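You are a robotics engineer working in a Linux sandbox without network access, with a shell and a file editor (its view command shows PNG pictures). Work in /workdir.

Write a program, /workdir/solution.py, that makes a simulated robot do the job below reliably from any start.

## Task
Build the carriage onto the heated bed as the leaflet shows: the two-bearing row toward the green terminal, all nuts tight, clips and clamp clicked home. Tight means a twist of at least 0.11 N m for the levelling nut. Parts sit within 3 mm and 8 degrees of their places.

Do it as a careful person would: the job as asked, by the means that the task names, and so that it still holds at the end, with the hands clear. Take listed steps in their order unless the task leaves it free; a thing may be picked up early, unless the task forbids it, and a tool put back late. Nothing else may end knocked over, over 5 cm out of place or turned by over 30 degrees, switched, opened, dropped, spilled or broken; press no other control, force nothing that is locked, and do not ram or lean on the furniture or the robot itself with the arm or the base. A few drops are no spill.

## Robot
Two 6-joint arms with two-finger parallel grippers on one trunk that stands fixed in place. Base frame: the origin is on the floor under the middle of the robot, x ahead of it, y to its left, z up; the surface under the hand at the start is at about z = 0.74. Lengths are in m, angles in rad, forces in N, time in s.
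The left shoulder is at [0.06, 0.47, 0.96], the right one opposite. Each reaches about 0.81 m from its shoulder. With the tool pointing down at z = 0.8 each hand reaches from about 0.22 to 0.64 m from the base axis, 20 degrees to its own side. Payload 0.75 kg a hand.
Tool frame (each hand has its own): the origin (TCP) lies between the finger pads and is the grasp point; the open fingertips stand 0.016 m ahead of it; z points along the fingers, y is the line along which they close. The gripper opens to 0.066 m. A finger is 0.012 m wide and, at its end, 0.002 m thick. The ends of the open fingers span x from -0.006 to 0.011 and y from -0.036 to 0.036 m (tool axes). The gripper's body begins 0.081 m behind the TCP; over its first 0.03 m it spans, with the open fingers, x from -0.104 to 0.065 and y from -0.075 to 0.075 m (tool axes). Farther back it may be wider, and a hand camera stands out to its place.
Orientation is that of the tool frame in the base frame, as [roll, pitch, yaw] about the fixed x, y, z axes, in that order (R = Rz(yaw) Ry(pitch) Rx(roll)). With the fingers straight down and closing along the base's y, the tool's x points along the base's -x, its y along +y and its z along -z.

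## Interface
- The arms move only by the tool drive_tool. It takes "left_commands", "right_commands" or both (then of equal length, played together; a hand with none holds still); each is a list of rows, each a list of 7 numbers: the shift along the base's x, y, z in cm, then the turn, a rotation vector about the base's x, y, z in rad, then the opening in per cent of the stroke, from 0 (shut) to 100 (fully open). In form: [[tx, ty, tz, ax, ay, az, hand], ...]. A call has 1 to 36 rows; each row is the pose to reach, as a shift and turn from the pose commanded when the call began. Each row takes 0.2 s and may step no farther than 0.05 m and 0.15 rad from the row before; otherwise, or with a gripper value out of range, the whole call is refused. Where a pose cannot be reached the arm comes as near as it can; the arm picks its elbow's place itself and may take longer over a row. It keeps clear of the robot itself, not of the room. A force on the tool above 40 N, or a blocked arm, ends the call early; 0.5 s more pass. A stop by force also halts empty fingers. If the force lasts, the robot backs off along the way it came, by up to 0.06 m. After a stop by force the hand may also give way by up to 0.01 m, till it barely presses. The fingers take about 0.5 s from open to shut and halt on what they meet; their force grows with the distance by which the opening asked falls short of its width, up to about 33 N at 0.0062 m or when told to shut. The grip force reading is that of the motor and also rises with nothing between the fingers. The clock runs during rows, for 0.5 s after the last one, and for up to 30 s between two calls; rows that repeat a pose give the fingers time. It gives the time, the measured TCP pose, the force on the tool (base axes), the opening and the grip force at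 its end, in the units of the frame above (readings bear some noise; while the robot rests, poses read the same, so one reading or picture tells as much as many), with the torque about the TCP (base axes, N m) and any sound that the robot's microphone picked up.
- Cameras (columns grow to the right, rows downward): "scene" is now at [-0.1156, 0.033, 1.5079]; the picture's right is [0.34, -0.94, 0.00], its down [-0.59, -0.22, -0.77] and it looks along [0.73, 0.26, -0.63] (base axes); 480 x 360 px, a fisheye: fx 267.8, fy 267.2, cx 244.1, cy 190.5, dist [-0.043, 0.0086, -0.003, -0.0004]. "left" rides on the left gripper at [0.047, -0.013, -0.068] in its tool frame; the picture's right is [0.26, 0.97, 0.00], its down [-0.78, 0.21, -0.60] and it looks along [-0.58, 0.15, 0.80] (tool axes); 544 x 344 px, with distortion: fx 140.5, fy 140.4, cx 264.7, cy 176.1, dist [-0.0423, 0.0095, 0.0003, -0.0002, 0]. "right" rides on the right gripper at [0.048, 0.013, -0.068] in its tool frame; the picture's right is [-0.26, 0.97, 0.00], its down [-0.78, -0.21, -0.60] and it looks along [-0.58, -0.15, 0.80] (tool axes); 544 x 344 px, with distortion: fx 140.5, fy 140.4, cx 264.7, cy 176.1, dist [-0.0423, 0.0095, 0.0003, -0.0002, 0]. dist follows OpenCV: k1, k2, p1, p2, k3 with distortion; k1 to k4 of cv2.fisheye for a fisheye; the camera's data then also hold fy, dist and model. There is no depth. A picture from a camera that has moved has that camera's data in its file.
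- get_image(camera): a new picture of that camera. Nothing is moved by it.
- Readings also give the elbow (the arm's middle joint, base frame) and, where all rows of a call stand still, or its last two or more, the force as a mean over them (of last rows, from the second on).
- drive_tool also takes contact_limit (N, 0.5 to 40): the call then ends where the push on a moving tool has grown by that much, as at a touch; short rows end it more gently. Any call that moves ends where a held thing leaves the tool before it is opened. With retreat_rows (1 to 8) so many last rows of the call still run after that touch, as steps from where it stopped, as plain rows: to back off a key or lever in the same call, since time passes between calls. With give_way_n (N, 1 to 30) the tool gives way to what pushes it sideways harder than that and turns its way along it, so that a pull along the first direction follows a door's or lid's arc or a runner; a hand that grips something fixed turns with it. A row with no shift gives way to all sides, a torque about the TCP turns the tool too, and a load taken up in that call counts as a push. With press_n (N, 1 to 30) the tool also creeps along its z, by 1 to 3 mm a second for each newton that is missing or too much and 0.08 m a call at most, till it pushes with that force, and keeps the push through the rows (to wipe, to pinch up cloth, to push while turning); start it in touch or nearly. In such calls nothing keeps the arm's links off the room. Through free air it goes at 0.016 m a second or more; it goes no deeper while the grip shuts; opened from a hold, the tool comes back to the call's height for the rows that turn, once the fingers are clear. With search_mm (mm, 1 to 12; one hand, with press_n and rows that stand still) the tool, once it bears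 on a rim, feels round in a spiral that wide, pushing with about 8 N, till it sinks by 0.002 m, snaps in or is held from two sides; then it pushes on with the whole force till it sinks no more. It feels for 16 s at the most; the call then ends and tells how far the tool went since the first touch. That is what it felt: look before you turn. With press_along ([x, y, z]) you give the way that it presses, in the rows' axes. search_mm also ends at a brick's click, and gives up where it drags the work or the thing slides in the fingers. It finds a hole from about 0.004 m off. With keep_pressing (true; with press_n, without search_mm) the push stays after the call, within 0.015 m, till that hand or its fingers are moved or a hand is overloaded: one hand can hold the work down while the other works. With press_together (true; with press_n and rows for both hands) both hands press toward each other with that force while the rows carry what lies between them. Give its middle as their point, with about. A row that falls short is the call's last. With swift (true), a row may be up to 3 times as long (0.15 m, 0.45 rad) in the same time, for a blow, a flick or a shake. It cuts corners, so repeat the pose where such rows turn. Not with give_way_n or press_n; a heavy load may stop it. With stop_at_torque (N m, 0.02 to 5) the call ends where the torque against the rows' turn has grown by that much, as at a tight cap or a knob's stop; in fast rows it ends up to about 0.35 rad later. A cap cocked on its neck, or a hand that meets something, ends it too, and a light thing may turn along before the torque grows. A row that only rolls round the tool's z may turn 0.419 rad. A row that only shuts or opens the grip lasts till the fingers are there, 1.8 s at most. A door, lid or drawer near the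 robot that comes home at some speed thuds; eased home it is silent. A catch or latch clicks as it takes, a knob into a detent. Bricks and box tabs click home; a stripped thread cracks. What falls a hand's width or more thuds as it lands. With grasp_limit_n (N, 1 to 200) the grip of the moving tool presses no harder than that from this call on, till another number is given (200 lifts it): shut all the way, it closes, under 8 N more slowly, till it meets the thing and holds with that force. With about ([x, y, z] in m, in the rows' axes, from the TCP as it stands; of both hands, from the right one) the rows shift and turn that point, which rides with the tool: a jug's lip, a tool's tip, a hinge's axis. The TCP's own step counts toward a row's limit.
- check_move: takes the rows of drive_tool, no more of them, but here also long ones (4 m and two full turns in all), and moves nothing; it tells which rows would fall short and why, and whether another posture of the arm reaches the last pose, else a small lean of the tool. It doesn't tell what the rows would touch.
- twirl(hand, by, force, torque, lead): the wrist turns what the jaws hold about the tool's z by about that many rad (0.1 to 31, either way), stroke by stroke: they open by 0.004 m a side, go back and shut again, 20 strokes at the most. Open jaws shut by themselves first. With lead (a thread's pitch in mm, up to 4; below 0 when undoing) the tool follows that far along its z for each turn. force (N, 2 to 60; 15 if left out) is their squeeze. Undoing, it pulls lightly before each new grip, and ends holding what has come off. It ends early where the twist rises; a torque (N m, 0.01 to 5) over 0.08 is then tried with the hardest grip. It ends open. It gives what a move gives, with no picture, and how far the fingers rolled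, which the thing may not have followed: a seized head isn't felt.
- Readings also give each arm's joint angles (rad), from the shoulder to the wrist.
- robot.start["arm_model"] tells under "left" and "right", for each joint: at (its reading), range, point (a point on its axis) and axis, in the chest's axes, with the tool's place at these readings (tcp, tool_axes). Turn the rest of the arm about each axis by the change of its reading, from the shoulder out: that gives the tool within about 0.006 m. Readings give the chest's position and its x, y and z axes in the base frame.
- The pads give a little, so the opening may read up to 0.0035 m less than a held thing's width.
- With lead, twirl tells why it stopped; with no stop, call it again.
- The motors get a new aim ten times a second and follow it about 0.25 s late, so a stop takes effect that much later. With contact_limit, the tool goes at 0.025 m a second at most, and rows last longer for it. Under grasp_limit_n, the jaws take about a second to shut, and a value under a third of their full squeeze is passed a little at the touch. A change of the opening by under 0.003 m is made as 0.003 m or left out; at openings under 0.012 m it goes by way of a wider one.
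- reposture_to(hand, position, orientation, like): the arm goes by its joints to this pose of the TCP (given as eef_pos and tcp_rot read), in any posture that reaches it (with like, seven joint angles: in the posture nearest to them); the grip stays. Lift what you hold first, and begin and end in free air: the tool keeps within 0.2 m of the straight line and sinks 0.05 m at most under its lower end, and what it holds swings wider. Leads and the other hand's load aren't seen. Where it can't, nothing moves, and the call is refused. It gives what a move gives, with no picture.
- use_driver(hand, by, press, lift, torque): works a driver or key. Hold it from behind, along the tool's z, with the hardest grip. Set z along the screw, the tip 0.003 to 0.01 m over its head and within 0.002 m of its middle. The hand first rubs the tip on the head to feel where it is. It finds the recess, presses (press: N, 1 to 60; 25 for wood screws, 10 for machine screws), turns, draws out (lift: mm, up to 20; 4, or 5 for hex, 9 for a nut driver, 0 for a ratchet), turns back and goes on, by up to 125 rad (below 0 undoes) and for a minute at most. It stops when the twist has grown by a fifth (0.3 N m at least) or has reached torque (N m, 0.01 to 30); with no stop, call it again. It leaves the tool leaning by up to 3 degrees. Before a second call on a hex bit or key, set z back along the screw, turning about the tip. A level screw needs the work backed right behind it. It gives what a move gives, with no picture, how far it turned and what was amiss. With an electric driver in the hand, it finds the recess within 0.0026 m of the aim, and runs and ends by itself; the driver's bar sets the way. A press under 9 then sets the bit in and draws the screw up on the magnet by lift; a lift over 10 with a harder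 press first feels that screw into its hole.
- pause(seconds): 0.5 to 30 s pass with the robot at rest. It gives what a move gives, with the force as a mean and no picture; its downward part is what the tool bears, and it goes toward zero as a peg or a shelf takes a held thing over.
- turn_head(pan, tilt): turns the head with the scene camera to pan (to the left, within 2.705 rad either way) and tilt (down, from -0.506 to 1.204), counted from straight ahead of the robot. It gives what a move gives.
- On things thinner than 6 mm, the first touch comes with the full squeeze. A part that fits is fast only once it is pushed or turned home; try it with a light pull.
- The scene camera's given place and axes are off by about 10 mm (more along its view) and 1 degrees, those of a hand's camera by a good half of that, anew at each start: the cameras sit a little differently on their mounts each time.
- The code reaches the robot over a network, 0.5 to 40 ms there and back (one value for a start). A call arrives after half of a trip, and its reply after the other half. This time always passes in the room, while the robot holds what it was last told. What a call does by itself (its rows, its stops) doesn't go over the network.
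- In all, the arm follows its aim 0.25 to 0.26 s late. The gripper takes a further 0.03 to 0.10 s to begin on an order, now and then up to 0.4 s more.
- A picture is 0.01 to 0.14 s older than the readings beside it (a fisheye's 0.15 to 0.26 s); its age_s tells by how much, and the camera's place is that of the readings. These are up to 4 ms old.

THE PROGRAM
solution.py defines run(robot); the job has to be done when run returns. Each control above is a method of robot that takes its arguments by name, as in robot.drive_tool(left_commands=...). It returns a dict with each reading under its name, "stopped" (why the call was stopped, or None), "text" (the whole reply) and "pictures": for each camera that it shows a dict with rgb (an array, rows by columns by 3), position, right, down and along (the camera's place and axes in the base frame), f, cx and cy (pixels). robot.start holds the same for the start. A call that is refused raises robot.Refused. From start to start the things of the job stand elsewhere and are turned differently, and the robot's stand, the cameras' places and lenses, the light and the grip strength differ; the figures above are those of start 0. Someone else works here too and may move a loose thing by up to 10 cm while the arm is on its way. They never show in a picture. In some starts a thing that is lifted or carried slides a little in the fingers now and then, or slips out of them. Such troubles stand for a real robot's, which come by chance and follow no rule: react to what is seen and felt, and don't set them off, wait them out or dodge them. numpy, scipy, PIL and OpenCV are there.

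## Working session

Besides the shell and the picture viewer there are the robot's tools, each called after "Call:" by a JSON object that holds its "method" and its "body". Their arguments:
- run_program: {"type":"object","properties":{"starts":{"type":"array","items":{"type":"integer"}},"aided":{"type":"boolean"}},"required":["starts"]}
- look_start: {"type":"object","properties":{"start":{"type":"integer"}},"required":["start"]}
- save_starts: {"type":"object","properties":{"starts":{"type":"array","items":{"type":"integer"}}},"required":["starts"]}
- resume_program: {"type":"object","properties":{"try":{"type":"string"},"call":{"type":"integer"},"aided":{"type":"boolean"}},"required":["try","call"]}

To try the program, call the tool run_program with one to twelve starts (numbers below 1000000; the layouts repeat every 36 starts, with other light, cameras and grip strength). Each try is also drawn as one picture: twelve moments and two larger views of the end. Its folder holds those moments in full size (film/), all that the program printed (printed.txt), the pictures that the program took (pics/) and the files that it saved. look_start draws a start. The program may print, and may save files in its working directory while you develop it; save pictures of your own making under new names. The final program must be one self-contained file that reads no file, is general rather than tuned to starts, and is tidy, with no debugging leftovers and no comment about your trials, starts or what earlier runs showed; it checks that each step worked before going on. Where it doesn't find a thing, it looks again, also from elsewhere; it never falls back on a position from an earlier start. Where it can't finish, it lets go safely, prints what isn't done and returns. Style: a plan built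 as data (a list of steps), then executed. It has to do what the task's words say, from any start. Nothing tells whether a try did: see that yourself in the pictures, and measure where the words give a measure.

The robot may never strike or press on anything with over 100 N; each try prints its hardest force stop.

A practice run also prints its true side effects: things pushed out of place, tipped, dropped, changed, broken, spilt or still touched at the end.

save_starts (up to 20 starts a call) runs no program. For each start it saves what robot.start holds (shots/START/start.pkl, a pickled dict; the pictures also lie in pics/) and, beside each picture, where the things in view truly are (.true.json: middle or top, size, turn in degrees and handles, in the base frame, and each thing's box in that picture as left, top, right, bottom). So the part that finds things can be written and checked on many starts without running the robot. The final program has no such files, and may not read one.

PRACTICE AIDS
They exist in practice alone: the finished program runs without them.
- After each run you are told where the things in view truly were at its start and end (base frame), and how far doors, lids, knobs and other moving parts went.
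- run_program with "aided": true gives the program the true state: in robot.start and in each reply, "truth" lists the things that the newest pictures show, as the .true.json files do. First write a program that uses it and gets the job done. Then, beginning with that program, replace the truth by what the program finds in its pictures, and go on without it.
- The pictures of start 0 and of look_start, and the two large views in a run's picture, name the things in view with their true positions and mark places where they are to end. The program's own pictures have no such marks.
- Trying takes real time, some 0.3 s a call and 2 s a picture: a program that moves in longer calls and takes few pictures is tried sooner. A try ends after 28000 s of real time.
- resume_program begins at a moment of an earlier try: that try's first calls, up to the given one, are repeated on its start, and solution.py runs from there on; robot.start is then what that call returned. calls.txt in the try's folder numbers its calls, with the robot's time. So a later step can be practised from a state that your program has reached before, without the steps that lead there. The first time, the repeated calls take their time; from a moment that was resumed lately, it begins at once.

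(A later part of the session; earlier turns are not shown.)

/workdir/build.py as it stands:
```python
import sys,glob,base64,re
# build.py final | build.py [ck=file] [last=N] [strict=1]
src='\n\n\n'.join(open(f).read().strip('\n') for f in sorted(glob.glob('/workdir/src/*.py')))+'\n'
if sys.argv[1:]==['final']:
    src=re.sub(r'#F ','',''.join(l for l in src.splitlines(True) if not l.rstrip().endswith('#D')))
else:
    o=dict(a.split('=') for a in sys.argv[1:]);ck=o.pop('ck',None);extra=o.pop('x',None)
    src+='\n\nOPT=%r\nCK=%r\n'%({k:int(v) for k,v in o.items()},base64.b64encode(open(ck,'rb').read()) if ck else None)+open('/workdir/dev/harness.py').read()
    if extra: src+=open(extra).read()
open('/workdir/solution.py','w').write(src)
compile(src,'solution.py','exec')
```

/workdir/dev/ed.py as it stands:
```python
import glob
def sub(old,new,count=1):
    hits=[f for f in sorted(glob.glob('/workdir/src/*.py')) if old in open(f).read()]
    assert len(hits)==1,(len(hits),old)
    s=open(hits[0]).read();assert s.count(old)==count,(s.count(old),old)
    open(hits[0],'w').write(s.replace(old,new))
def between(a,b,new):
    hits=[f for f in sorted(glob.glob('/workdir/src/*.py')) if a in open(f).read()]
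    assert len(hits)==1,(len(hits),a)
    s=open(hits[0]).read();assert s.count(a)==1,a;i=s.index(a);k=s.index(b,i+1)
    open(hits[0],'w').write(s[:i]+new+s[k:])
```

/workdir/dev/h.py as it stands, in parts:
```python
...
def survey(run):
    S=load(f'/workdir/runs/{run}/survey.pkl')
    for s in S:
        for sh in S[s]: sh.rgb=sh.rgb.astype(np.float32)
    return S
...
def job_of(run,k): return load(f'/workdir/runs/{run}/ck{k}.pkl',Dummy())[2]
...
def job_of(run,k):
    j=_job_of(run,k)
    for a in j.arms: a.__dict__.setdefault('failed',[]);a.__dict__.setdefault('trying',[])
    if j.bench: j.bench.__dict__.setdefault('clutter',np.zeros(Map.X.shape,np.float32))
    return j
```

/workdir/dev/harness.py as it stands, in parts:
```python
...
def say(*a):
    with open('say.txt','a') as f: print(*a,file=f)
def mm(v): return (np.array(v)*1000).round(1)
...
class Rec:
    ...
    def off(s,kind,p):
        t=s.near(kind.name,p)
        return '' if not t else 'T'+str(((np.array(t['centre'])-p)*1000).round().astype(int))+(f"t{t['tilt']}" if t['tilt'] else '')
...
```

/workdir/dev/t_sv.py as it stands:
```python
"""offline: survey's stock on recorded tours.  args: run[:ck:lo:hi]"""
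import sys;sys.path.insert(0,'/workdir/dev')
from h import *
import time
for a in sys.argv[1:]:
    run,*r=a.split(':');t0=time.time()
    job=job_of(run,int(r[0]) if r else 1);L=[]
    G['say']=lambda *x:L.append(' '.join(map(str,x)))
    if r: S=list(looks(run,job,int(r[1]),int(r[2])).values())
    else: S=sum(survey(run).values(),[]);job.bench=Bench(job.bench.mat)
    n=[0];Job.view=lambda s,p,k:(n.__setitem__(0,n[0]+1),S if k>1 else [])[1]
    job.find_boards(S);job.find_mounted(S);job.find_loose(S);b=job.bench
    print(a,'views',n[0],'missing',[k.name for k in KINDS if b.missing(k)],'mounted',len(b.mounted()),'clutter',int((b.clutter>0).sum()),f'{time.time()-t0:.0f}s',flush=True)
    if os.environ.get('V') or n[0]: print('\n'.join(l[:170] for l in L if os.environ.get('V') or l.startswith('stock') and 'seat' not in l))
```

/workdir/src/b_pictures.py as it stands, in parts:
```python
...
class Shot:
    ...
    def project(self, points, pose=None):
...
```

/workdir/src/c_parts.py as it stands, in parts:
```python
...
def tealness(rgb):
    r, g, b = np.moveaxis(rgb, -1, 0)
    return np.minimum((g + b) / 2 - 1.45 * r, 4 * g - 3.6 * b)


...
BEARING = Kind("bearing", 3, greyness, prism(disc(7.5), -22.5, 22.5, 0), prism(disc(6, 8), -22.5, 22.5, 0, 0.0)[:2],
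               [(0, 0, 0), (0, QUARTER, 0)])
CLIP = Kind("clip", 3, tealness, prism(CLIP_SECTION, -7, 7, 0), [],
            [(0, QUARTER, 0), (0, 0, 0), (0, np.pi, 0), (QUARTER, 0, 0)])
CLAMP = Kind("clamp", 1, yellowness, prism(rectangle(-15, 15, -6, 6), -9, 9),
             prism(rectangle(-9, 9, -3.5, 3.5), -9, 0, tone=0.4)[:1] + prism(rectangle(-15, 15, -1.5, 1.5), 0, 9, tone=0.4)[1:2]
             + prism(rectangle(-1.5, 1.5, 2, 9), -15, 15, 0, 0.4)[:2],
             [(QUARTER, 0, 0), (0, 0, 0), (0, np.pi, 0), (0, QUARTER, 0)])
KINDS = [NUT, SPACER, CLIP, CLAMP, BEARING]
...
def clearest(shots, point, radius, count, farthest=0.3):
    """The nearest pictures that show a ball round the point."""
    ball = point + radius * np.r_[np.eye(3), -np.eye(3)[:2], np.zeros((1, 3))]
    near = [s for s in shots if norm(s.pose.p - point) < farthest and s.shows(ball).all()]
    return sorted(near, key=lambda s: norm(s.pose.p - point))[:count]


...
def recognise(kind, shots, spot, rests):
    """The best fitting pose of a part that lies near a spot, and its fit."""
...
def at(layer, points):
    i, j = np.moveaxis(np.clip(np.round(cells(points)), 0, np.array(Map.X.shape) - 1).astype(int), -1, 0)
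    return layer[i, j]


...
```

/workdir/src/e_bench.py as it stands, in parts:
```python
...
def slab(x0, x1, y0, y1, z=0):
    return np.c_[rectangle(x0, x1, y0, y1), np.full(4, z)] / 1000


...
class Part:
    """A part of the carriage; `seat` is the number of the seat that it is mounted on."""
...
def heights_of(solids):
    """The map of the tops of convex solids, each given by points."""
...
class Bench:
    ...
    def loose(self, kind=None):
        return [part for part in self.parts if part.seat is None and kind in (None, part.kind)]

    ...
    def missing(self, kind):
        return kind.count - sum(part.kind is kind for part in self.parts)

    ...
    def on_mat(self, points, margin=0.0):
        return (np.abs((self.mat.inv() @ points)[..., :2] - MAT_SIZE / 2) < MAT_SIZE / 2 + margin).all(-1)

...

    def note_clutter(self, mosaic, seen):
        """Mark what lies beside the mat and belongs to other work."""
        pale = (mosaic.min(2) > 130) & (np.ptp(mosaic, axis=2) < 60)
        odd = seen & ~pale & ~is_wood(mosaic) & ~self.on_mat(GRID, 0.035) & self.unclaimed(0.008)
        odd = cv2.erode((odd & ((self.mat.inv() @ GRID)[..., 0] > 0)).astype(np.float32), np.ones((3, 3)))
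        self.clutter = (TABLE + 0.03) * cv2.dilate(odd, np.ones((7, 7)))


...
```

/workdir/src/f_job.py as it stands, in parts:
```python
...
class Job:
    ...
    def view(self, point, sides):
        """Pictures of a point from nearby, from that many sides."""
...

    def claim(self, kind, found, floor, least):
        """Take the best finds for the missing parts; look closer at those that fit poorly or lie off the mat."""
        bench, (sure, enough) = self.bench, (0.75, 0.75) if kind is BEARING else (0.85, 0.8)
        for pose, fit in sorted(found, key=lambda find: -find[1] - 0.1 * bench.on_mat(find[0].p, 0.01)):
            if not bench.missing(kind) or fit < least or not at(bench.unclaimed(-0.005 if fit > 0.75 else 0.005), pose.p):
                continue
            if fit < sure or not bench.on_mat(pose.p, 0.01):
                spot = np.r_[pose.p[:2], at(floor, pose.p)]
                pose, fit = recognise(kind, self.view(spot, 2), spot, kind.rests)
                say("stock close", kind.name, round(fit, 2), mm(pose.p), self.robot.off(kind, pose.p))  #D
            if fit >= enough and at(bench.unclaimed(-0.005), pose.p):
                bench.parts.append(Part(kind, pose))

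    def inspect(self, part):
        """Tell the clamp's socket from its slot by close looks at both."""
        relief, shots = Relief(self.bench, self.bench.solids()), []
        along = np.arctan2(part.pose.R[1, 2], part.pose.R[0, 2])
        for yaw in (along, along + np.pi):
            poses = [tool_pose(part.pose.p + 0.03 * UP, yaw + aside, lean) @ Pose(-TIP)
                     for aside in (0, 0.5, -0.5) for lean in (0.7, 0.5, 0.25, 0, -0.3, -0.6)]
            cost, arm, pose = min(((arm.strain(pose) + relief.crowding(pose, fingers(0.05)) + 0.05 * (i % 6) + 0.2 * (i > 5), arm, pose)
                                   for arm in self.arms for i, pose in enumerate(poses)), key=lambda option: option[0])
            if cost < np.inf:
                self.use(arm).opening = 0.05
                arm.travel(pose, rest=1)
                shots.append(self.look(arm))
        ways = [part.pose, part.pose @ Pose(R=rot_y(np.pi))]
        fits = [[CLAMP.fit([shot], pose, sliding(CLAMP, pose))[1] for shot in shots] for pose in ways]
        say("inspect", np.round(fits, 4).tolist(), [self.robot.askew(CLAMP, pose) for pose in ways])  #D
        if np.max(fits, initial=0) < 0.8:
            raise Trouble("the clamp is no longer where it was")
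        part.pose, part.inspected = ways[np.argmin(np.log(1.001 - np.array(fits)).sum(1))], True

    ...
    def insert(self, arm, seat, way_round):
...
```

View /tmp/m.png

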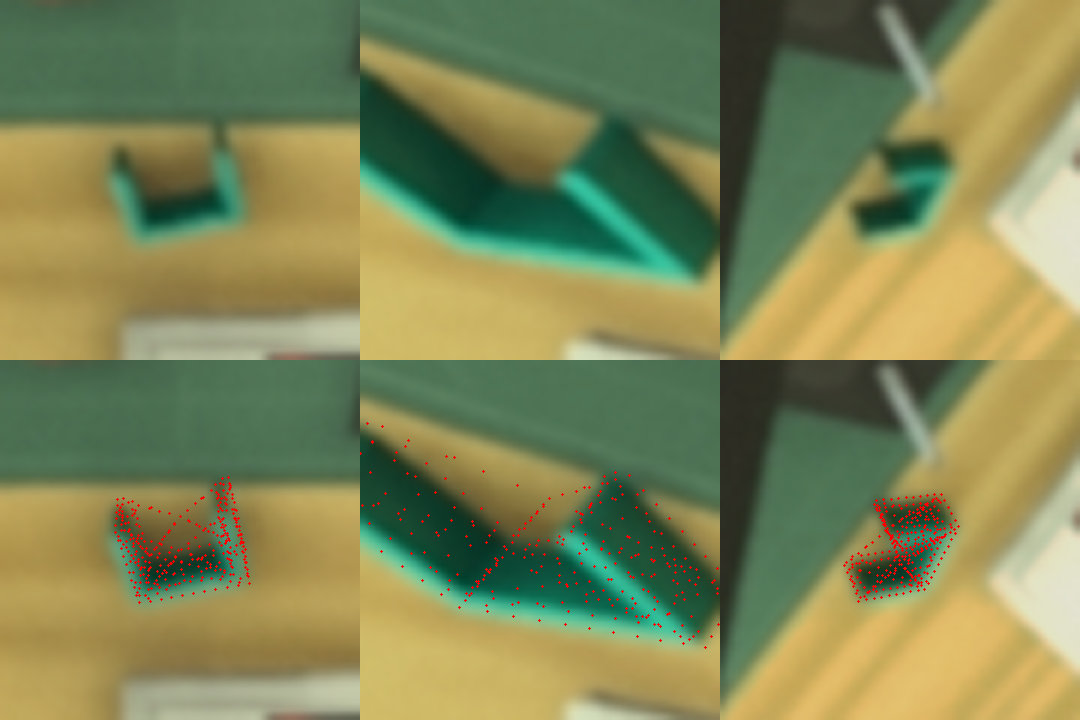

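```bash
cd /workdir && cat > /tmp/c.py <<'EOF'
import sys;sys.path.insert(0,'/workdir/dev')
from h import *
import glob
for run in ['045_start18','045_start30','045_start15','045_start2','045_start22','045_start10','045_start12','045_start14']:
    job=job_of(run,1);S=sum(survey(run).values(),[]);b=job.bench
    out=[]
    for name,pts in [('term',b.bed@slab(-15,15,70,82,11)),('clip',b.loose(CLIP)[0].body),('clip',b.loose(CLIP)[1].body)]:
        cols=[]
        for s in clearest(S,pts.mean(0),0.012,3):
            uv=s.project(np.r_[pts,pts*[1,1,0]+[0,0,0.744]]);m=cv2.fillConvexPoly(np.zeros(s.rgb.shape[:2],np.uint8),cv2.convexHull(uv.round().astype(np.int32)),1)>0
            c=s.rgb[m];cols.append(c[tealness(c)>15])
        c=np.concatenate(cols) if cols else np.zeros((0,3))
        if len(c): out.append(f'{name} {np.median(c,0).round()} b/g {np.percentile(c[:,2]/c[:,1],[2,25,50,75,98]).round(2)}')
    print(run[4:],' | '.join(out))
EOF
python3 /tmp/c.py
```

```text
start18 term [14. 58. 15.] b/g [0.17 0.25 0.27 0.37 0.43] | clip [ 39. 134. 104.] b/g [0.69 0.75 0.78 0.81 0.84] | clip [ 53. 154. 124.] b/g [0.65 0.76 0.81 0.83 0.85]
start30 term [ 80. 173.  89.] b/g [0.51 0.51 0.51 0.52 0.52] | clip [ 48. 149. 120.] b/g [0.71 0.77 0.8  0.82 0.83] | clip [ 54. 156. 127.] b/g [0.74 0.78 0.81 0.82 0.83]
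start15 term [ 38. 102.  44.] b/g [0.28 0.37 0.44 0.49 0.51] | clip [ 52. 144. 114.] b/g [0.67 0.74 0.79 0.82 0.83] | clip [ 36. 120.  93.] b/g [0.72 0.75 0.77 0.81 0.83]
start2 term [ 36. 100.  44.] b/g [0.36 0.43 0.45 0.49 0.52] | clip [ 32. 115.  91.] b/g [0.73 0.77 0.79 0.81 0.83] | clip [ 65. 162. 132.] b/g [0.7  0.8  0.81 0.83 0.85]
start22 term [22. 77. 30.] b/g [0.28 0.36 0.4  0.46 0.51] | clip [ 55. 164. 133.] b/g [0.69 0.77 0.81 0.82 0.84] | clip [ 41. 128. 100.] b/g [0.66 0.75 0.79 0.81 0.83]
start10 term [ 76. 172.  84.] b/g [0.33 0.48 0.49 0.5  0.52] | clip [ 59. 170. 140.] b/g [0.71 0.77 0.82 0.83 0.85] | clip [ 39. 116.  89.] b/g [0.62 0.71 0.77 0.82 0.84]
start12 term [ 68. 155.  74.] b/g [0.31 0.46 0.48 0.49 0.51] | clip [ 60. 166. 134.] b/g [0.68 0.75 0.81 0.82 0.84] | clip [ 37. 130. 101.] b/g [0.66 0.74 0.78 0.81 0.84]
start14 term [32. 91. 40.] b/g [0.25 0.37 0.44 0.5  0.54] | clip [ 41. 114.  89.] b/g [0.67 0.73 0.78 0.82 0.84] | clip [ 43. 125.  98.] b/g [0.65 0.73 0.78 0.82 0.83]
```

```bash
cd /workdir && cat > /tmp/e1.py <<'EOF'
import sys;sys.path.insert(0,'/workdir/dev')
from ed import *
sub('''    return np.minimum((g + b) / 2 - 1.45 * r, 4 * g - 3.6 * b)''','''    return np.min([(g + b) / 2 - 1.45 * r, 4 * g - 3.6 * b, 10 * b - 5.6 * g], 0)''')
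between('''    def claim(self, kind''','''    def inspect(self''','''    def claim(self, kind, found, floor, least):
        """Take the best finds for the missing parts; look closer at those that fit poorly or lie off the mat."""
        bench, enough = self.bench, {BEARING: 0.75, CLIP: 0.7}.get(kind, 0.8)
        for pose, fit in sorted(found, key=lambda find: -find[1] - 0.1 * bench.on_mat(find[0].p, 0.01)):
            if not bench.missing(kind) or fit < least or bench.overlaps(pose @ kind.points):
                continue
            if fit < 0.85 or not bench.on_mat(pose.p, 0.01):
                spot = np.r_[pose.p[:2], at(floor, pose.p)]
                pose, fit = recognise(kind, self.view(spot, 2), spot, kind.rests)
                say("stock close", kind.name, round(fit, 2), mm(pose.p), self.robot.off(kind, pose.p))  #D
            if fit > enough and not bench.overlaps(pose @ kind.points):
                bench.parts.append(Part(kind, pose))

''')
sub('''    def note_clutter(self''','''    def overlaps(self, points):
        """Whether a body would lie partly within a known part."""
        tops = heights_of([part.body for part in self.parts if part.kind in KINDS])
        return (at(tops, points) > points[:, 2]).mean() > 0.08

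    def note_clutter(self''')
EOF
python3 /tmp/e1.py; python3 build.py; python3 dev/t_sv.py 045_start18 045_start30 045_start2 045_start22 045_start16 045_start19 2>&1 | cut -c1-200 | grep -v "nut\|rack\|spacer"
```

```text
045_start18 views 1 missing [] mounted 0 clutter 9491 12s
stock clip 3 [(0.98, 543.0, -101.7, ''), (0.98, 378.0, 130.9, ''), (0.97, 614.1, -185.2, '')]
stock clamp 1 [(0.99, 287.7, 269.7, '')]
045_start30 views 11 missing ['clip'] mounted 0 clutter 0 26s
stock clip 3 [(0.98, 375.1, 207.5, ''), (0.97, 386.1, 8.7, ''), (0.8, 639.8, -153.9, ''), (0.64, 386.3, 228.6, '')]
stock close clip 0.7 [ 638.8 -153.2  747. ] 
stock clamp 1 [(0.96, 302.9, -63.5, '')]
stock clip 1 [(0.8, 639.8, -153.9, ''), (0.63, 409.6, 6.9, ''), (0.62, 386.2, 228.4, ''), (0.62, 385.6, 228.7, ''), (0.61, 636.6, -137.3, '')]
stock close clip 0.7 [ 638.8 -153.2  747. ] 
stock close clip 0.66 [ 635.4 -137.8  754.5] 
045_start2 views 6 missing ['clip'] mounted 0 clutter 0 22s
stock clip 3 [(0.97, 623.1, -113.4, ''), (0.91, 290.5, -179.1, ''), (0.66, 644.1, -102.7, ''), (0.61, 612.9, -129.9, '')]
stock clamp 1 [(0.95, 403.2, 136.0, '')]
stock clip 1 [(0.71, 641.7, -124.3, ''), (0.7, 641.9, -124.0, ''), (0.67, 267.7, -186.3, ''), (0.65, 305.2, -199.3, ''), (0.65, 643.6, -101.6, ''), (0.61, 613.4, -130.3, 
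045_start22 views 3 missing [] mounted 0 clutter 12768 12s
stock clip 3 [(0.98, 315.7, 6.0, ''), (0.98, 508.8, -177.0, ''), (0.94, 400.0, -334.2, '')]
stock close clip 0.94 [ 400.  -334.3  747. ] 
stock clamp 1 [(0.99, 361.7, 135.4, '')]
045_start16 views 1 missing [] mounted 0 clutter 10521 13s
stock clip 3 [(0.99, 551.0, -152.3, ''), (0.98, 599.7, -134.4, ''), (0.97, 314.2, 251.4, ''), (0.63, 618.2, -150.7, ''), (0.61, 584.0, -121.1, '')]
stock clamp 1 [(0.99, 497.4, -238.4, ''), (0.99, 497.5, -238.5, ''), (0.91, 502.0, -240.3, '')]
045_start19 views 1 missing [] mounted 0 clutter 13759 12s
stock clip 3 [(0.98, 307.0, 30.1, ''), (0.97, 269.1, 290.8, ''), (0.96, 609.6, 96.0, ''), (0.63, 243.9, 283.7, ''), (0.62, 284.8, 21.4, '')]
stock clamp 1 [(0.97, 274.6, 172.3, '')]
```

```bash
cd /workdir && python3 - <<'EOF'
import sys;sys.path.insert(0,'/workdir/dev')
from ed import *
sub('''{BEARING: 0.75, CLIP: 0.7}.get(kind, 0.8)''','''{CLIP: 0.7, BEARING: 0.75, CLAMP: 0.8}.get(kind, 0.85)''')
sub('''            if fit > enough and not''','''            if fit >= enough and not''')
EOF
python3 build.py && python3 dev/dry.py 7 && cp -r src src_bak3
```

```text
7 The carriage is built.
   sim s 1068 joint routes 6 gap 0.052
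```

Call:
{"method": "run_program", "body": {"starts": [15,18,22,7,8,9,23,24,25,26,27,28], "aided": true}}

```text
start 15: the program ran to its end; ended at 858 s after 559 calls; force stops 0; side effects: none; picture: runs/046_start15/film.png
truly, at the start (base frame, m): heated bed middle [0.513, -0.015, 0.76], turned -89.0 degrees; carriage plate middle [0.52, 0.227, 0.762], turned -87.0 degrees; silicone spacer middle [0.32, 0.013, 0.749], turned 60.0 degrees; silicone spacer middle [0.391, 0.261, 0.749], turned -89.0 degrees; silicone spacer middle [0.282, 0.205, 0.749], turned 33.0 degrees; silicone spacer middle [0.378, 0.185, 0.749], turned 61.0 degrees; linear bearing middle [0.352, -0.213, 0.752], turned -179.0 degrees; linear bearing middle [0.392, -0.212, 0.752], turned -179.0 degrees; linear bearing middle [0.432, -0.212, 0.752], turned -179.0 degrees; levelling nut middle [0.505, -0.236, 0.748], turned -112.0 degrees; levelling nut middle [0.52, -0.328, 0.748], turned -2.0 degrees; levelling nut middle [0.386, -0.321, 0.748], turned 73.0 degrees; levelling nut middle [0.613, -0.321, 0.748], turned 94.0 degrees; bearing clip middle [0.573, -0.229, 0.747], turned 60.0 degrees; bearing clip middle [0.54, -0.182, 0.747], turned 96.0 degrees; bearing clip middle [0.331, -0.149, 0.747], turned 63.0 degrees
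truly, at the end (base frame, m): heated bed middle [0.386, -0.003, 0.76], turned -90.0 degrees; carriage plate middle [0.52, 0.227, 0.762], turned -87.0 degrees; silicone spacer middle [0.455, 0.068, 0.753], turned -118.0 degrees; silicone spacer middle [0.315, 0.067, 0.753], turned -111.0 degrees; silicone spacer middle [0.282, 0.205, 0.749], turned 33.0 degrees; silicone spacer middle [0.316, -0.073, 0.753], turned -165.0 degrees; linear bearing middle [0.352, -0.213, 0.752], turned -179.0 degrees; linear bearing middle [0.392, -0.212, 0.752], turned -179.0 degrees; linear bearing middle [0.432, -0.212, 0.752], turned -179.0 degrees; levelling nut middle [0.505, -0.236, 0.748], turned -112.0 degrees; levelling nut middle [0.52, -0.328, 0.748], turned -2.0 degrees; levelling nut middle [0.386, -0.321, 0.748], turned 73.0 degrees; levelling nut middle [0.613, -0.321, 0.748], turned 94.0 degrees; bearing clip middle [0.331, -0.149, 0.747], turned 63.0 degrees; belt clamp middle [0.477, -0.153, 0.746], turned -120.0 degrees; orange terminal block middle [0.355, -0.375, 0.75], turned -97.0 degrees
put on spacer 4: a spacer is no longer where it was
put on spacer 4: a spacer is no longer where it was
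put on spacer 4: a spacer is no longer where it was
put on spacer 4: a spacer is no longer where it was
put on spacer 4: a spacer is no longer where it was
Not done: put on spacer 4; put on the plate; put on nut 1; put on nut 2; put on nut 3; put on nut 4; tighten nut 1; tighten nut 3; tighten nut 2; tighten nut 4; lay in bearing 1; lay in bearing 2; lay in bearing 3; click home clip 1; click home clip 2; click home clip 3; click home the belt clamp; check the carriage

start 18: the program ran to its end; ended at 1406 s after 856 calls; force stops 0; side effects: none; picture: runs/046_start18/film.png
truly, at the start (base frame, m): heated bed middle [0.521, 0.037, 0.76], turned -91.0 degrees; carriage plate middle [0.498, 0.251, 0.762], turned -93.0 degrees; silicone spacer middle [0.296, 0.037, 0.749], turned 31.0 degrees; silicone spacer middle [0.303, 0.224, 0.749], turned 171.0 degrees; silicone spacer middle [0.386, 0.241, 0.749], turned 97.0 degrees; silicone spacer middle [0.299, -0.069, 0.749], turned 47.0 degrees; linear bearing middle [0.347, -0.187, 0.752], turned -179.0 degrees; linear bearing middle [0.387, -0.186, 0.752], turned -179.0 degrees; linear bearing middle [0.427, -0.185, 0.752], turned -179.0 degrees; levelling nut middle [0.286, -0.233, 0.748], turned -71.0 degrees; levelling nut middle [0.486, -0.219, 0.748], turned 135.0 degrees; levelling nut middle [0.479, -0.119, 0.748], turned 156.0 degrees; levelling nut middle [0.645, -0.261, 0.748], turned -130.0 degrees; bearing clip middle [0.377, 0.131, 0.747], turned 158.0 degrees; bearing clip middle [0.616, -0.184, 0.747], turned -22.0 degrees; belt clamp middle [0.286, 0.269, 0.746], turned -8.0 degrees
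truly, at the end (base frame, m): heated bed middle [0.383, 0.002, 0.76], turned -91.0 degrees; carriage plate middle [0.382, 0.003, 0.77], turned -91.0 degrees; silicone spacer middle [0.312, -0.066, 0.753], turned -151.0 degrees; silicone spacer middle [0.314, 0.074, 0.753], turned 71.0 degrees; silicone spacer middle [0.451, -0.069, 0.753], turned 156.0 degrees; linear bearing middle [0.412, -0.027, 0.777], turned 179.0 degrees; linear bearing middle [0.352, 0.003, 0.777], turned -1.0 degrees; linear bearing middle [0.413, 0.032, 0.777], turned -1.0 degrees; levelling nut middle [0.452, -0.069, 0.774], turned 40.0 degrees; levelling nut middle [0.315, 0.074, 0.774], turned -159.0 degrees; levelling nut middle [0.312, -0.066, 0.774], turned 147.0 degrees; levelling nut middle [0.455, 0.071, 0.774], turned -66.0 degrees; bearing clip middle [0.412, -0.027, 0.778], turned 90.0 degrees; bearing clip middle [0.352, 0.004, 0.778], turned -91.0 degrees; bearing clip middle [0.413, 0.031, 0.778], turned -91.0 degrees; belt clamp middle [0.382, 0.003, 0.775], turned -91.0 degrees
put on nut 3: the grip on a nut failed
The carriage is built.

start 22: the program ran to its end; ended at 1422 s after 868 calls; force stops 0; side effects: none; picture: runs/046_start22/film.png
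truly, at the start (base frame, m): heated bed middle [0.528, -0.031, 0.76], turned -91.0 degrees; carriage plate middle [0.509, 0.201, 0.762], turned -106.0 degrees; silicone spacer middle [0.398, -0.136, 0.749], turned 143.0 degrees; silicone spacer middle [0.373, 0.245, 0.749], turned 49.0 degrees; silicone spacer middle [0.432, -0.152, 0.749], turned -175.0 degrees; silicone spacer middle [0.653, -0.088, 0.749], turned -14.0 degrees; linear bearing middle [0.34, -0.234, 0.752], turned 179.0 degrees; linear bearing middle [0.38, -0.235, 0.752], turned 179.0 degrees; linear bearing middle [0.42, -0.236, 0.752], turned 179.0 degrees; levelling nut middle [0.366, -0.074, 0.748], turned -116.0 degrees; levelling nut middle [0.566, -0.232, 0.748], turned -85.0 degrees; levelling nut middle [0.517, -0.32, 0.748], turned -95.0 degrees; levelling nut middle [0.659, -0.336, 0.748], turned -77.0 degrees; bearing clip middle [0.315, 0.007, 0.747], turned 9.0 degrees; bearing clip middle [0.4, -0.333, 0.747], turned -93.0 degrees; belt clamp middle [0.36, 0.137, 0.746], turned 169.0 degrees
truly, at the end (base frame, m): heated bed middle [0.375, 0.014, 0.76], turned -95.0 degrees; carriage plate middle [0.375, 0.013, 0.77], turned -95.0 degrees; silicone spacer middle [0.311, 0.089, 0.753], turned -56.0 degrees; silicone spacer middle [0.451, 0.077, 0.753], turned -159.0 degrees; silicone spacer middle [0.438, -0.062, 0.753], turned -27.0 degrees; silicone spacer middle [0.298, -0.049, 0.753], turned -111.0 degrees; linear bearing middle [0.402, -0.019, 0.777], turned -5.0 degrees; linear bearing middle [0.344, 0.015, 0.777], turned -5.0 degrees; linear bearing middle [0.407, 0.039, 0.777], turned -5.0 degrees; levelling nut middle [0.438, -0.063, 0.774], turned -45.0 degrees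; levelling nut middle [0.312, 0.09, 0.774], turned -151.0 degrees; levelling nut middle [0.299, -0.05, 0.774], turned -109.0 degrees; levelling nut middle [0.451, 0.077, 0.774], turned -64.0 degrees; bearing clip middle [0.407, 0.04, 0.778], turned -95.0 degrees; bearing clip middle [0.402, -0.018, 0.778], turned 86.0 degrees; bearing clip middle [0.345, 0.016, 0.778], turned -95.0 degrees
lay in bearing 3: stopped in row 4 (right hand): the held thing left the tool; the commanded pose is now the measured one
The carriage is built.

start 7: the program ran to its end; ended at 2185 s after 1364 calls; force stops 0; side effects: none; picture: runs/046_start7/film.png
truly, at the start (base frame, m): heated bed middle [0.495, 0.035, 0.76], turned -94.0 degrees; carriage plate middle [0.561, 0.244, 0.762], turned -98.0 degrees; silicone spacer middle [0.388, 0.313, 0.749], turned -128.0 degrees; silicone spacer middle [0.318, 0.138, 0.749], turned 21.0 degrees; silicone spacer middle [0.301, 0.31, 0.749], turned 38.0 degrees; silicone spacer middle [0.341, 0.082, 0.749], turned -81.0 degrees; linear bearing middle [0.386, -0.221, 0.752], turned 174.0 degrees; linear bearing middle [0.426, -0.225, 0.752], turned 174.0 degrees; linear bearing middle [0.466, -0.229, 0.752], turned 174.0 degrees; levelling nut middle [0.34, 0.013, 0.748], turned -51.0 degrees; levelling nut middle [0.725, -0.262, 0.748], turned -75.0 degrees; levelling nut middle [0.624, -0.155, 0.748], turned -1.0 degrees; levelling nut middle [0.53, -0.191, 0.748], turned -147.0 degrees; bearing clip middle [0.406, 0.269, 0.747], turned -79.0 degrees; bearing clip middle [0.378, -0.103, 0.747], turned -34.0 degrees; bearing clip middle [0.323, -0.066, 0.747], turned -104.0 degrees
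truly, at the end (base frame, m): heated bed middle [0.387, 0.02, 0.76], turned -105.0 degrees; carriage plate middle [0.387, 0.02, 0.77], turned -105.0 degrees; silicone spacer middle [0.301, -0.029, 0.753], turned -29.0 degrees; silicone spacer middle [0.338, 0.106, 0.753], turned -55.0 degrees; linear bearing middle [0.408, -0.016, 0.777], turned 164.0 degrees; linear bearing middle [0.424, 0.04, 0.777], turned -15.0 degrees; linear bearing middle [0.358, 0.028, 0.777], turned -15.0 degrees; levelling nut middle [0.436, -0.066, 0.774], turned 40.0 degrees; levelling nut middle [0.473, 0.069, 0.774], turned -63.0 degrees; levelling nut middle [0.301, -0.029, 0.774], turned 102.0 degrees; levelling nut middle [0.338, 0.106, 0.774], turned 117.0 degrees; bearing clip middle [0.408, -0.016, 0.778], turned 75.0 degrees; bearing clip middle [0.358, 0.028, 0.778], turned 75.0 degrees; bearing clip middle [0.424, 0.04, 0.778], turned -106.0 degrees; belt clamp middle [0.387, 0.02, 0.775], turned -106.0 degrees; green terminal block middle [0.355, -0.385, 0.75], turned -82.0 degrees
tighten nut 3: a nut slipped from the fingers
look over the table: stopped in row 1 (right hand): the held thing left the tool; the commanded pose is now the measured one
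tighten nut 2: the plate is no longer where it was
draw the bed within reach: stopped in row 19 (right hand): the held thing left the tool; the commanded pose is now the measured one
click home the belt clamp: a clamp did not go onto its seat
click home the belt clamp: a clamp did not go onto its seat
The carriage is built.

start 8: the program ran to its end; ended at 1432 s after 895 calls; force stops 0; side effects: none; picture: runs/046_start8/film.png
truly, at the start (base frame, m): heated bed middle [0.532, -0.033, 0.76], turned -91.0 degrees; carriage plate middle [0.502, 0.178, 0.762], turned -99.0 degrees; silicone spacer middle [0.326, 0.093, 0.749], turned 106.0 degrees; silicone spacer middle [0.398, 0.032, 0.749], turned -126.0 degrees; silicone spacer middle [0.303, 0.022, 0.749], turned 169.0 degrees; silicone spacer middle [0.355, 0.253, 0.749], turned -98.0 degrees; linear bearing middle [0.268, -0.228, 0.752], turned -157.0 degrees; linear bearing middle [0.305, -0.212, 0.752], turned -157.0 degrees; linear bearing middle [0.342, -0.197, 0.752], turned -157.0 degrees; levelling nut middle [0.429, -0.227, 0.748], turned -28.0 degrees; levelling nut middle [0.37, -0.295, 0.748], turned -1.0 degrees; levelling nut middle [0.569, -0.271, 0.748], turned -110.0 degrees; levelling nut middle [0.586, -0.183, 0.748], turned 10.0 degrees; bearing clip middle [0.342, 0.155, 0.747], turned -57.0 degrees; bearing clip middle [0.391, -0.107, 0.747], turned 62.0 degrees; bearing clip middle [0.262, -0.103, 0.747], turned 165.0 degrees
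truly, at the end (base frame, m): heated bed middle [0.373, -0.018, 0.76], turned -88.0 degrees; carriage plate middle [0.373, -0.018, 0.77], turned -88.0 degrees; silicone spacer middle [0.445, -0.086, 0.753], turned 83.0 degrees; silicone spacer middle [0.301, 0.051, 0.753], turned -126.0 degrees; silicone spacer middle [0.304, -0.089, 0.753], turned 33.0 degrees; linear bearing middle [0.403, -0.046, 0.777], turned -179.0 degrees; linear bearing middle [0.343, -0.018, 0.777], turned -178.0 degrees; linear bearing middle [0.401, 0.013, 0.777], turned 2.0 degrees; levelling nut middle [0.441, 0.054, 0.774], turned 155.0 degrees; levelling nut middle [0.301, 0.05, 0.774], turned -173.0 degrees; levelling nut middle [0.305, -0.09, 0.774], turned 152.0 degrees; levelling nut middle [0.445, -0.086, 0.774], turned -29.0 degrees; bearing clip middle [0.403, -0.046, 0.778], turned 92.0 degrees; bearing clip middle [0.402, 0.012, 0.778], turned -88.0 degrees; bearing clip middle [0.343, -0.019, 0.778], turned -89.0 degrees; belt clamp middle [0.373, -0.018, 0.775], turned -89.0 degrees
put on nut 1: a nut is no longer where it was
The carriage is built.

start 9: the program ran to its end; ended at 1650 s after 1009 calls; force stops 0; side effects: none; picture: runs/046_start9/film.png
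truly, at the start (base frame, m): heated bed middle [0.471, 0.069, 0.76], turned -93.0 degrees; carriage plate middle [0.532, 0.283, 0.762], turned -90.0 degrees; silicone spacer middle [0.388, 0.246, 0.749], turned -179.0 degrees; silicone spacer middle [0.356, 0.287, 0.749], turned 59.0 degrees; silicone spacer middle [0.41, 0.321, 0.749], turned -38.0 degrees; silicone spacer middle [0.341, 0.138, 0.749], turned -93.0 degrees; linear bearing middle [0.382, -0.087, 0.752], turned 167.0 degrees; linear bearing middle [0.421, -0.095, 0.752], turned 167.0 degrees; linear bearing middle [0.46, -0.104, 0.752], turned 167.0 degrees; levelling nut middle [0.675, -0.219, 0.748], turned -110.0 degrees; levelling nut middle [0.391, -0.181, 0.748], turned 167.0 degrees; levelling nut middle [0.529, -0.115, 0.748], turned 6.0 degrees; levelling nut middle [0.663, -0.137, 0.748], turned -178.0 degrees; bearing clip middle [0.299, 0.117, 0.747], turned 116.0 degrees; bearing clip middle [0.325, -0.216, 0.747], turned -122.0 degrees; belt clamp middle [0.278, -0.098, 0.746], turned 68.0 degrees
truly, at the end (base frame, m): heated bed middle [0.323, 0.056, 0.76], turned -95.0 degrees; carriage plate middle [0.323, 0.056, 0.77], turned -94.0 degrees; silicone spacer middle [0.387, -0.019, 0.753], turned 18.0 degrees; silicone spacer middle [0.399, 0.121, 0.753], turned -65.0 degrees; silicone spacer middle [0.248, -0.007, 0.753], turned -120.0 degrees; linear bearing middle [0.356, 0.083, 0.777], turned 175.0 degrees; linear bearing middle [0.293, 0.058, 0.777], turned -6.0 degrees; linear bearing middle [0.351, 0.025, 0.777], turned -6.0 degrees; levelling nut middle [0.259, 0.132, 0.774], turned -10.0 degrees; levelling nut middle [0.387, -0.019, 0.774], turned 12.0 degrees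; levelling nut middle [0.248, -0.008, 0.774], turned 144.0 degrees; levelling nut middle [0.399, 0.12, 0.774], turned 172.0 degrees; bearing clip middle [0.294, 0.058, 0.778], turned -94.0 degrees; bearing clip middle [0.351, 0.025, 0.778], turned 86.0 degrees; bearing clip middle [0.356, 0.083, 0.778], turned 86.0 degrees; belt clamp middle [0.323, 0.056, 0.775], turned 86.0 degrees
put on nut 4: a nut does not sit on its seat
click home clip 2: a clip did not go onto its seat
The carriage is built.

start 23: the program ran to its end; ended at 1429 s after 865 calls; force stops 0; side effects: none; picture: runs/046_start23/film.png
truly, at the start (base frame, m): heated bed middle [0.541, -0.013, 0.76], turned -88.0 degrees; carriage plate middle [0.533, 0.194, 0.762], turned -96.0 degrees; silicone spacer middle [0.388, 0.063, 0.749], turned -58.0 degrees; silicone spacer middle [0.322, 0.23, 0.749], turned 174.0 degrees; silicone spacer middle [0.404, 0.178, 0.749], turned 78.0 degrees; silicone spacer middle [0.419, -0.063, 0.749], turned 35.0 degrees; linear bearing middle [0.328, -0.113, 0.752], turned 170.0 degrees; linear bearing middle [0.367, -0.121, 0.752], turned 170.0 degrees; linear bearing middle [0.406, -0.128, 0.752], turned 170.0 degrees; levelling nut middle [0.479, -0.268, 0.748], turned 96.0 degrees; levelling nut middle [0.335, -0.3, 0.748], turned 162.0 degrees; levelling nut middle [0.446, -0.206, 0.748], turned 109.0 degrees; levelling nut middle [0.669, -0.293, 0.748], turned 15.0 degrees; bearing clip middle [0.389, 0.005, 0.747], turned -49.0 degrees; bearing clip middle [0.374, -0.222, 0.747], turned 24.0 degrees; bearing clip middle [0.3, 0.134, 0.747], turned 121.0 degrees
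truly, at the end (base frame, m): heated bed middle [0.364, 0.041, 0.76], turned -108.0 degrees; carriage plate middle [0.364, 0.04, 0.77], turned -108.0 degrees; silicone spacer middle [0.275, -0.003, 0.753], turned 71.0 degrees; silicone spacer middle [0.452, 0.087, 0.753], turned -43.0 degrees; silicone spacer middle [0.318, 0.13, 0.753], turned 64.0 degrees; silicone spacer middle [0.408, -0.047, 0.753], turned -4.0 degrees; linear bearing middle [0.336, 0.049, 0.777], turned -18.0 degrees; linear bearing middle [0.401, 0.058, 0.777], turned 162.0 degrees; linear bearing middle [0.383, 0.003, 0.777], turned -18.0 degrees; levelling nut middle [0.275, -0.003, 0.774], turned 2.0 degrees; levelling nut middle [0.452, 0.086, 0.774], turned -80.0 degrees; levelling nut middle [0.408, -0.047, 0.774], turned -68.0 degrees; levelling nut middle [0.319, 0.13, 0.774], turned 28.0 degrees; bearing clip middle [0.384, 0.004, 0.778], turned 72.0 degrees; bearing clip middle [0.402, 0.059, 0.778], turned -108.0 degrees; bearing clip middle [0.336, 0.05, 0.778], turned 72.0 degrees
The carriage is built.

start 24: the program ran to its end; ended at 2416 s after 1521 calls; force stops 0; side effects: none; picture: runs/046_start24/film.png
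truly, at the start (base frame, m): heated bed middle [0.594, 0.066, 0.76], turned -14.0 degrees; carriage plate middle [0.622, 0.292, 0.762], turned -101.0 degrees; silicone spacer middle [0.394, 0.307, 0.749], turned -24.0 degrees; silicone spacer middle [0.383, 0.034, 0.749], turned 92.0 degrees; silicone spacer middle [0.402, 0.235, 0.749], turned 155.0 degrees; silicone spacer middle [0.343, 0.253, 0.749], turned 72.0 degrees; linear bearing middle [0.427, -0.127, 0.752], turned 173.0 degrees; linear bearing middle [0.467, -0.132, 0.752], turned 173.0 degrees; linear bearing middle [0.506, -0.137, 0.752], turned 173.0 degrees; levelling nut middle [0.417, -0.016, 0.748], turned -171.0 degrees; levelling nut middle [0.452, -0.219, 0.748], turned 84.0 degrees; levelling nut middle [0.624, -0.22, 0.748], turned 174.0 degrees; levelling nut middle [0.62, -0.091, 0.748], turned -160.0 degrees; bearing clip middle [0.437, 0.333, 0.747], turned -30.0 degrees; bearing clip middle [0.603, -0.154, 0.747], turned 19.0 degrees; bearing clip middle [0.489, 0.259, 0.747], turned -129.0 degrees
truly, at the end (base frame, m): heated bed middle [0.4, 0.019, 0.76], turned -12.0 degrees; carriage plate middle [0.4, 0.019, 0.77], turned -11.0 degrees; silicone spacer middle [0.482, 0.074, 0.753], turned 170.0 degrees; silicone spacer middle [0.345, 0.102, 0.753], turned 125.0 degrees; silicone spacer middle [0.318, -0.035, 0.753], turned -81.0 degrees; silicone spacer middle [0.455, -0.063, 0.753], turned -140.0 degrees; linear bearing middle [0.434, 0.043, 0.777], turned 79.0 degrees; linear bearing middle [0.377, 0.054, 0.777], turned 79.0 degrees; linear bearing middle [0.394, -0.01, 0.777], turned 79.0 degrees; levelling nut middle [0.345, 0.102, 0.774], turned -132.0 degrees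; levelling nut middle [0.317, -0.035, 0.774], turned 47.0 degrees; levelling nut middle [0.454, -0.063, 0.774], turned 110.0 degrees; levelling nut middle [0.482, 0.074, 0.774], turned 163.0 degrees; bearing clip middle [0.434, 0.043, 0.778], turned 169.0 degrees; bearing clip middle [0.394, -0.01, 0.778], turned 168.0 degrees; belt clamp middle [0.509, 0.326, 0.746], turned -120.0 degrees
put on spacer 2: the bed is no longer where it was
click home clip 3: no clip came to lie so that it could be mounted
click home clip 3: no clip came to lie so that it could be mounted
click home clip 3: no clip came to lie so that it could be mounted
click home clip 3: no clip came to lie so that it could be mounted
click home clip 3: no clip came to lie so that it could be mounted
Not done: click home clip 3; click home the belt clamp; check the carriage

start 25: the program ran to its end; ended at 1777 s after 1082 calls; force stops 0; side effects: none; picture: runs/046_start25/film.png
truly, at the start (base frame, m): heated bed middle [0.521, -0.008, 0.76], turned -119.0 degrees; carriage plate middle [0.551, 0.224, 0.762], turned -88.0 degrees; silicone spacer middle [0.377, 0.277, 0.749], turned -64.0 degrees; silicone spacer middle [0.363, 0.2, 0.749], turned -112.0 degrees; silicone spacer middle [0.327, 0.138, 0.749], turned 69.0 degrees; silicone spacer middle [0.425, 0.212, 0.749], turned 51.0 degrees; linear bearing middle [0.326, -0.199, 0.752], turned 179.0 degrees; linear bearing middle [0.366, -0.2, 0.752], turned 179.0 degrees; linear bearing middle [0.406, -0.201, 0.752], turned 179.0 degrees; levelling nut middle [0.404, -0.274, 0.748], turned -158.0 degrees; levelling nut middle [0.482, -0.217, 0.748], turned 171.0 degrees; levelling nut middle [0.707,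 -0.224, 0.748], turned -20.0 degrees; levelling nut middle [0.642, -0.202, 0.748], turned -159.0 degrees; bearing clip middle [0.369, -0.005, 0.747], turned 8.0 degrees; bearing clip middle [0.33, -0.129, 0.747], turned -49.0 degrees; bearing clip middle [0.368, 0.123, 0.747], turned -5.0 degrees
truly, at the end (base frame, m): heated bed middle [0.391, 0.0, 0.76], turned -93.0 degrees; carriage plate middle [0.39, 0.0, 0.77], turned -93.0 degrees; silicone spacer middle [0.319, -0.068, 0.753], turned 45.0 degrees; silicone spacer middle [0.324, 0.072, 0.753], turned 26.0 degrees; linear bearing middle [0.36, 0.001, 0.777], turned -3.0 degrees; linear bearing middle [0.419, -0.03, 0.777], turned -2.0 degrees; linear bearing middle [0.422, 0.027, 0.777], turned -3.0 degrees; levelling nut middle [0.324, 0.073, 0.774], turned -70.0 degrees; levelling nut middle [0.458, -0.074, 0.774], turned -50.0 degrees; levelling nut middle [0.464, 0.066, 0.774], turned -45.0 degrees; levelling nut middle [0.318, -0.067, 0.774], turned 24.0 degrees; bearing clip middle [0.422, 0.028, 0.778], turned -93.0 degrees; bearing clip middle [0.419, -0.03, 0.778], turned -93.0 degrees; bearing clip middle [0.36, 0.001, 0.778], turned 87.0 degrees; belt clamp middle [0.39, 0.0, 0.775], turned 88.0 degrees; green terminal block middle [0.355, -0.385, 0.75], turned -82.0 degrees
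draw the bed within reach: a clip is no longer where it was
put on spacer 4: the bed is no longer where it was
put on the plate: stopped in row 5 (left hand): the held thing left the tool; the commanded pose is now the measured one
The carriage is built.

start 26: the program ran to its end; ended at 1273 s after 772 calls; force stops 0; side effects: none; picture: runs/046_start26/film.png
truly, at the start (base frame, m): heated bed middle [0.49, -0.035, 0.76], turned -90.0 degrees; carriage plate middle [0.547, 0.185, 0.762], turned -88.0 degrees; silicone spacer middle [0.274, -0.031, 0.749], turned -54.0 degrees; silicone spacer middle [0.337, 0.235, 0.749], turned 33.0 degrees; silicone spacer middle [0.634, 0.049, 0.749], turned -78.0 degrees; silicone spacer middle [0.303, -0.122, 0.749], turned 46.0 degrees; linear bearing middle [0.384, -0.198, 0.752], turned 158.0 degrees; linear bearing middle [0.422, -0.213, 0.752], turned 158.0 degrees; linear bearing middle [0.459, -0.228, 0.752], turned 158.0 degrees; levelling nut middle [0.325, -0.011, 0.748], turned 73.0 degrees; levelling nut middle [0.599, -0.208, 0.748], turned -46.0 degrees; levelling nut middle [0.497, -0.291, 0.748], turned 14.0 degrees; levelling nut middle [0.302, -0.27, 0.748], turned 27.0 degrees; bearing clip middle [0.317, 0.056, 0.747], turned -62.0 degrees; bearing clip middle [0.431, 0.14, 0.747], turned -171.0 degrees; bearing clip middle [0.356, -0.104, 0.747], turned -90.0 degrees
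truly, at the end (base frame, m): heated bed middle [0.386, -0.002, 0.76], turned -93.0 degrees; carriage plate middle [0.386, -0.002, 0.77], turned -93.0 degrees; silicone spacer middle [0.459, 0.064, 0.753], turned -102.0 degrees; silicone spacer middle [0.319, 0.071, 0.753], turned 127.0 degrees; silicone spacer middle [0.313, -0.069, 0.753], turned 43.0 degrees; linear bearing middle [0.355, -0.001, 0.777], turned 177.0 degrees; linear bearing middle [0.418, 0.026, 0.777], turned -3.0 degrees; linear bearing middle [0.414, -0.033, 0.777], turned -3.0 degrees; levelling nut middle [0.46, 0.064, 0.774], turned -93.0 degrees; levelling nut middle [0.313, -0.069, 0.774], turned 88.0 degrees; levelling nut middle [0.32, 0.071, 0.774], turned 167.0 degrees; levelling nut middle [0.453, -0.076, 0.774], turned 153.0 degrees; bearing clip middle [0.414, -0.033, 0.778], turned 87.0 degrees; bearing clip middle [0.356, -0.001, 0.778], turned 87.0 degrees; bearing clip middle [0.417, 0.025, 0.778], turned -93.0 degrees; belt clamp middle [0.386, -0.002, 0.775], turned 87.0 degrees
The carriage is built.

start 27: the program ran to its end; ended at 1567 s after 965 calls; force stops 0; side effects: none; picture: runs/046_start27/film.png
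truly, at the start (base frame, m): heated bed middle [0.478, -0.066, 0.76], turned -88.0 degrees; carriage plate middle [0.512, 0.148, 0.762], turned -93.0 degrees; silicone spacer middle [0.29, 0.108, 0.749], turned -97.0 degrees; silicone spacer middle [0.386, 0.173, 0.749], turned -115.0 degrees; silicone spacer middle [0.353, -0.022, 0.749], turned 127.0 degrees; silicone spacer middle [0.366, 0.133, 0.749], turned 70.0 degrees; linear bearing middle [0.314, -0.286, 0.752], turned 163.0 degrees; linear bearing middle [0.352, -0.298, 0.752], turned 163.0 degrees; linear bearing middle [0.391, -0.309, 0.752], turned 163.0 degrees; levelling nut middle [0.285, -0.145, 0.748], turned -113.0 degrees; levelling nut middle [0.511, -0.359, 0.748], turned -87.0 degrees; levelling nut middle [0.469, -0.238, 0.748], turned -85.0 degrees; levelling nut middle [0.451, -0.373, 0.748], turned 12.0 degrees; bearing clip middle [0.292, 0.012, 0.747], turned -26.0 degrees; bearing clip middle [0.356, -0.221, 0.747], turned 100.0 degrees; bearing clip middle [0.572, -0.199, 0.747], turned 69.0 degrees
truly, at the end (base frame, m): heated bed middle [0.345, -0.017, 0.76], turned -96.0 degrees; carriage plate middle [0.346, -0.017, 0.77], turned -96.0 degrees; silicone spacer middle [0.422, 0.045, 0.753], turned 52.0 degrees; silicone spacer middle [0.283, 0.06, 0.753], turned -144.0 degrees; silicone spacer middle [0.407, -0.095, 0.753], turned 124.0 degrees; silicone spacer middle [0.268, -0.079, 0.753], turned -161.0 degrees; linear bearing middle [0.373, -0.049, 0.777], turned 175.0 degrees; linear bearing middle [0.316, -0.014, 0.777], turned 174.0 degrees; linear bearing middle [0.378, 0.008, 0.777], turned -6.0 degrees; levelling nut middle [0.407, -0.095, 0.774], turned -160.0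 degrees; levelling nut middle [0.283, 0.06, 0.774], turned 107.0 degrees; levelling nut middle [0.268, -0.079, 0.774], turned -121.0 degrees; levelling nut middle [0.422, 0.044, 0.774], turned 117.0 degrees; bearing clip middle [0.316, -0.014, 0.778], turned 84.0 degrees; bearing clip middle [0.379, 0.009, 0.778], turned -96.0 degrees; bearing clip middle [0.372, -0.049, 0.778], turned -96.0 degrees
draw the bed within reach: a spacer is no longer where it was
put on the plate: a plate does not sit on its seat
The carriage is built.

start 28: the program ran to its end; ended at 1480 s after 929 calls; force stops 0; side effects: none; picture: runs/046_start28/film.png
truly, at the start (base frame, m): heated bed middle [0.501, 0.034, 0.76], turned -87.0 degrees; carriage plate middle [0.46, 0.26, 0.762], turned -90.0 degrees; silicone spacer middle [0.28, -0.064, 0.749], turned 130.0 degrees; silicone spacer middle [0.263, 0.245, 0.749], turned -119.0 degrees; silicone spacer middle [0.305, 0.257, 0.749], turned 127.0 degrees; silicone spacer middle [0.373, -0.004, 0.749], turned 78.0 degrees; linear bearing middle [0.42, -0.21, 0.752], turned -176.0 degrees; linear bearing middle [0.46, -0.207, 0.752], turned -176.0 degrees; linear bearing middle [0.5, -0.205, 0.752], turned -176.0 degrees; levelling nut middle [0.326, -0.223, 0.748], turned 87.0 degrees; levelling nut middle [0.283, -0.119, 0.748], turned 160.0 degrees; levelling nut middle [0.357, -0.086, 0.748], turned 162.0 degrees; levelling nut middle [0.549, -0.13, 0.748], turned -23.0 degrees; bearing clip middle [0.27, 0.121, 0.747], turned -99.0 degrees; bearing clip middle [0.332, 0.094, 0.747], turned -31.0 degrees; bearing clip middle [0.641, -0.207, 0.747], turned 79.0 degrees
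truly, at the end (base frame, m): heated bed middle [0.382, -0.001, 0.76], turned -90.0 degrees; carriage plate middle [0.382, 0.0, 0.77], turned -90.0 degrees; silicone spacer middle [0.451, -0.071, 0.753], turned 5.0 degrees; silicone spacer middle [0.452, 0.07, 0.753], turned 60.0 degrees; silicone spacer middle [0.311, 0.069, 0.753], turned 132.0 degrees; silicone spacer middle [0.312, -0.07, 0.753], turned -131.0 degrees; linear bearing middle [0.42, -0.21, 0.752], turned -176.0 degrees; linear bearing middle [0.46, -0.207, 0.752], turned -176.0 degrees; linear bearing middle [0.5, -0.205, 0.752], turned -176.0 degrees; levelling nut middle [0.312, -0.071, 0.779], turned 86.0 degrees; levelling nut middle [0.312, 0.069, 0.779], turned 26.0 degrees; levelling nut middle [0.452, -0.071, 0.779], turned 5.0 degrees; levelling nut middle [0.278, -0.117, 0.748], turned 27.0 degrees; bearing clip middle [0.27, 0.121, 0.747], turned -99.0 degrees; bearing clip middle [0.277, 0.181, 0.747], turned -89.0 degrees; belt clamp middle [0.467, -0.141, 0.746], turned -121.0 degrees
draw the bed within reach: a spacer is no longer where it was
put on nut 2: stopped in row 10 (right hand): the held thing left the tool; the commanded pose is now the measured one
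put on nut 4: no way was found to move a nut
put on nut 4: no way was found to move a nut
put on nut 4: no way was found to move a nut
put on nut 4: no way was found to move a nut
put on nut 4: no way was found to move a nut
Not done: put on nut 4; tighten nut 1; tighten nut 3; tighten nut 2; tighten nut 4; lay in bearing 1; lay in bearing 2; lay in bearing 3; click home clip 1; click home clip 2; click home clip 3; click home the belt clamp; check the carriage
```

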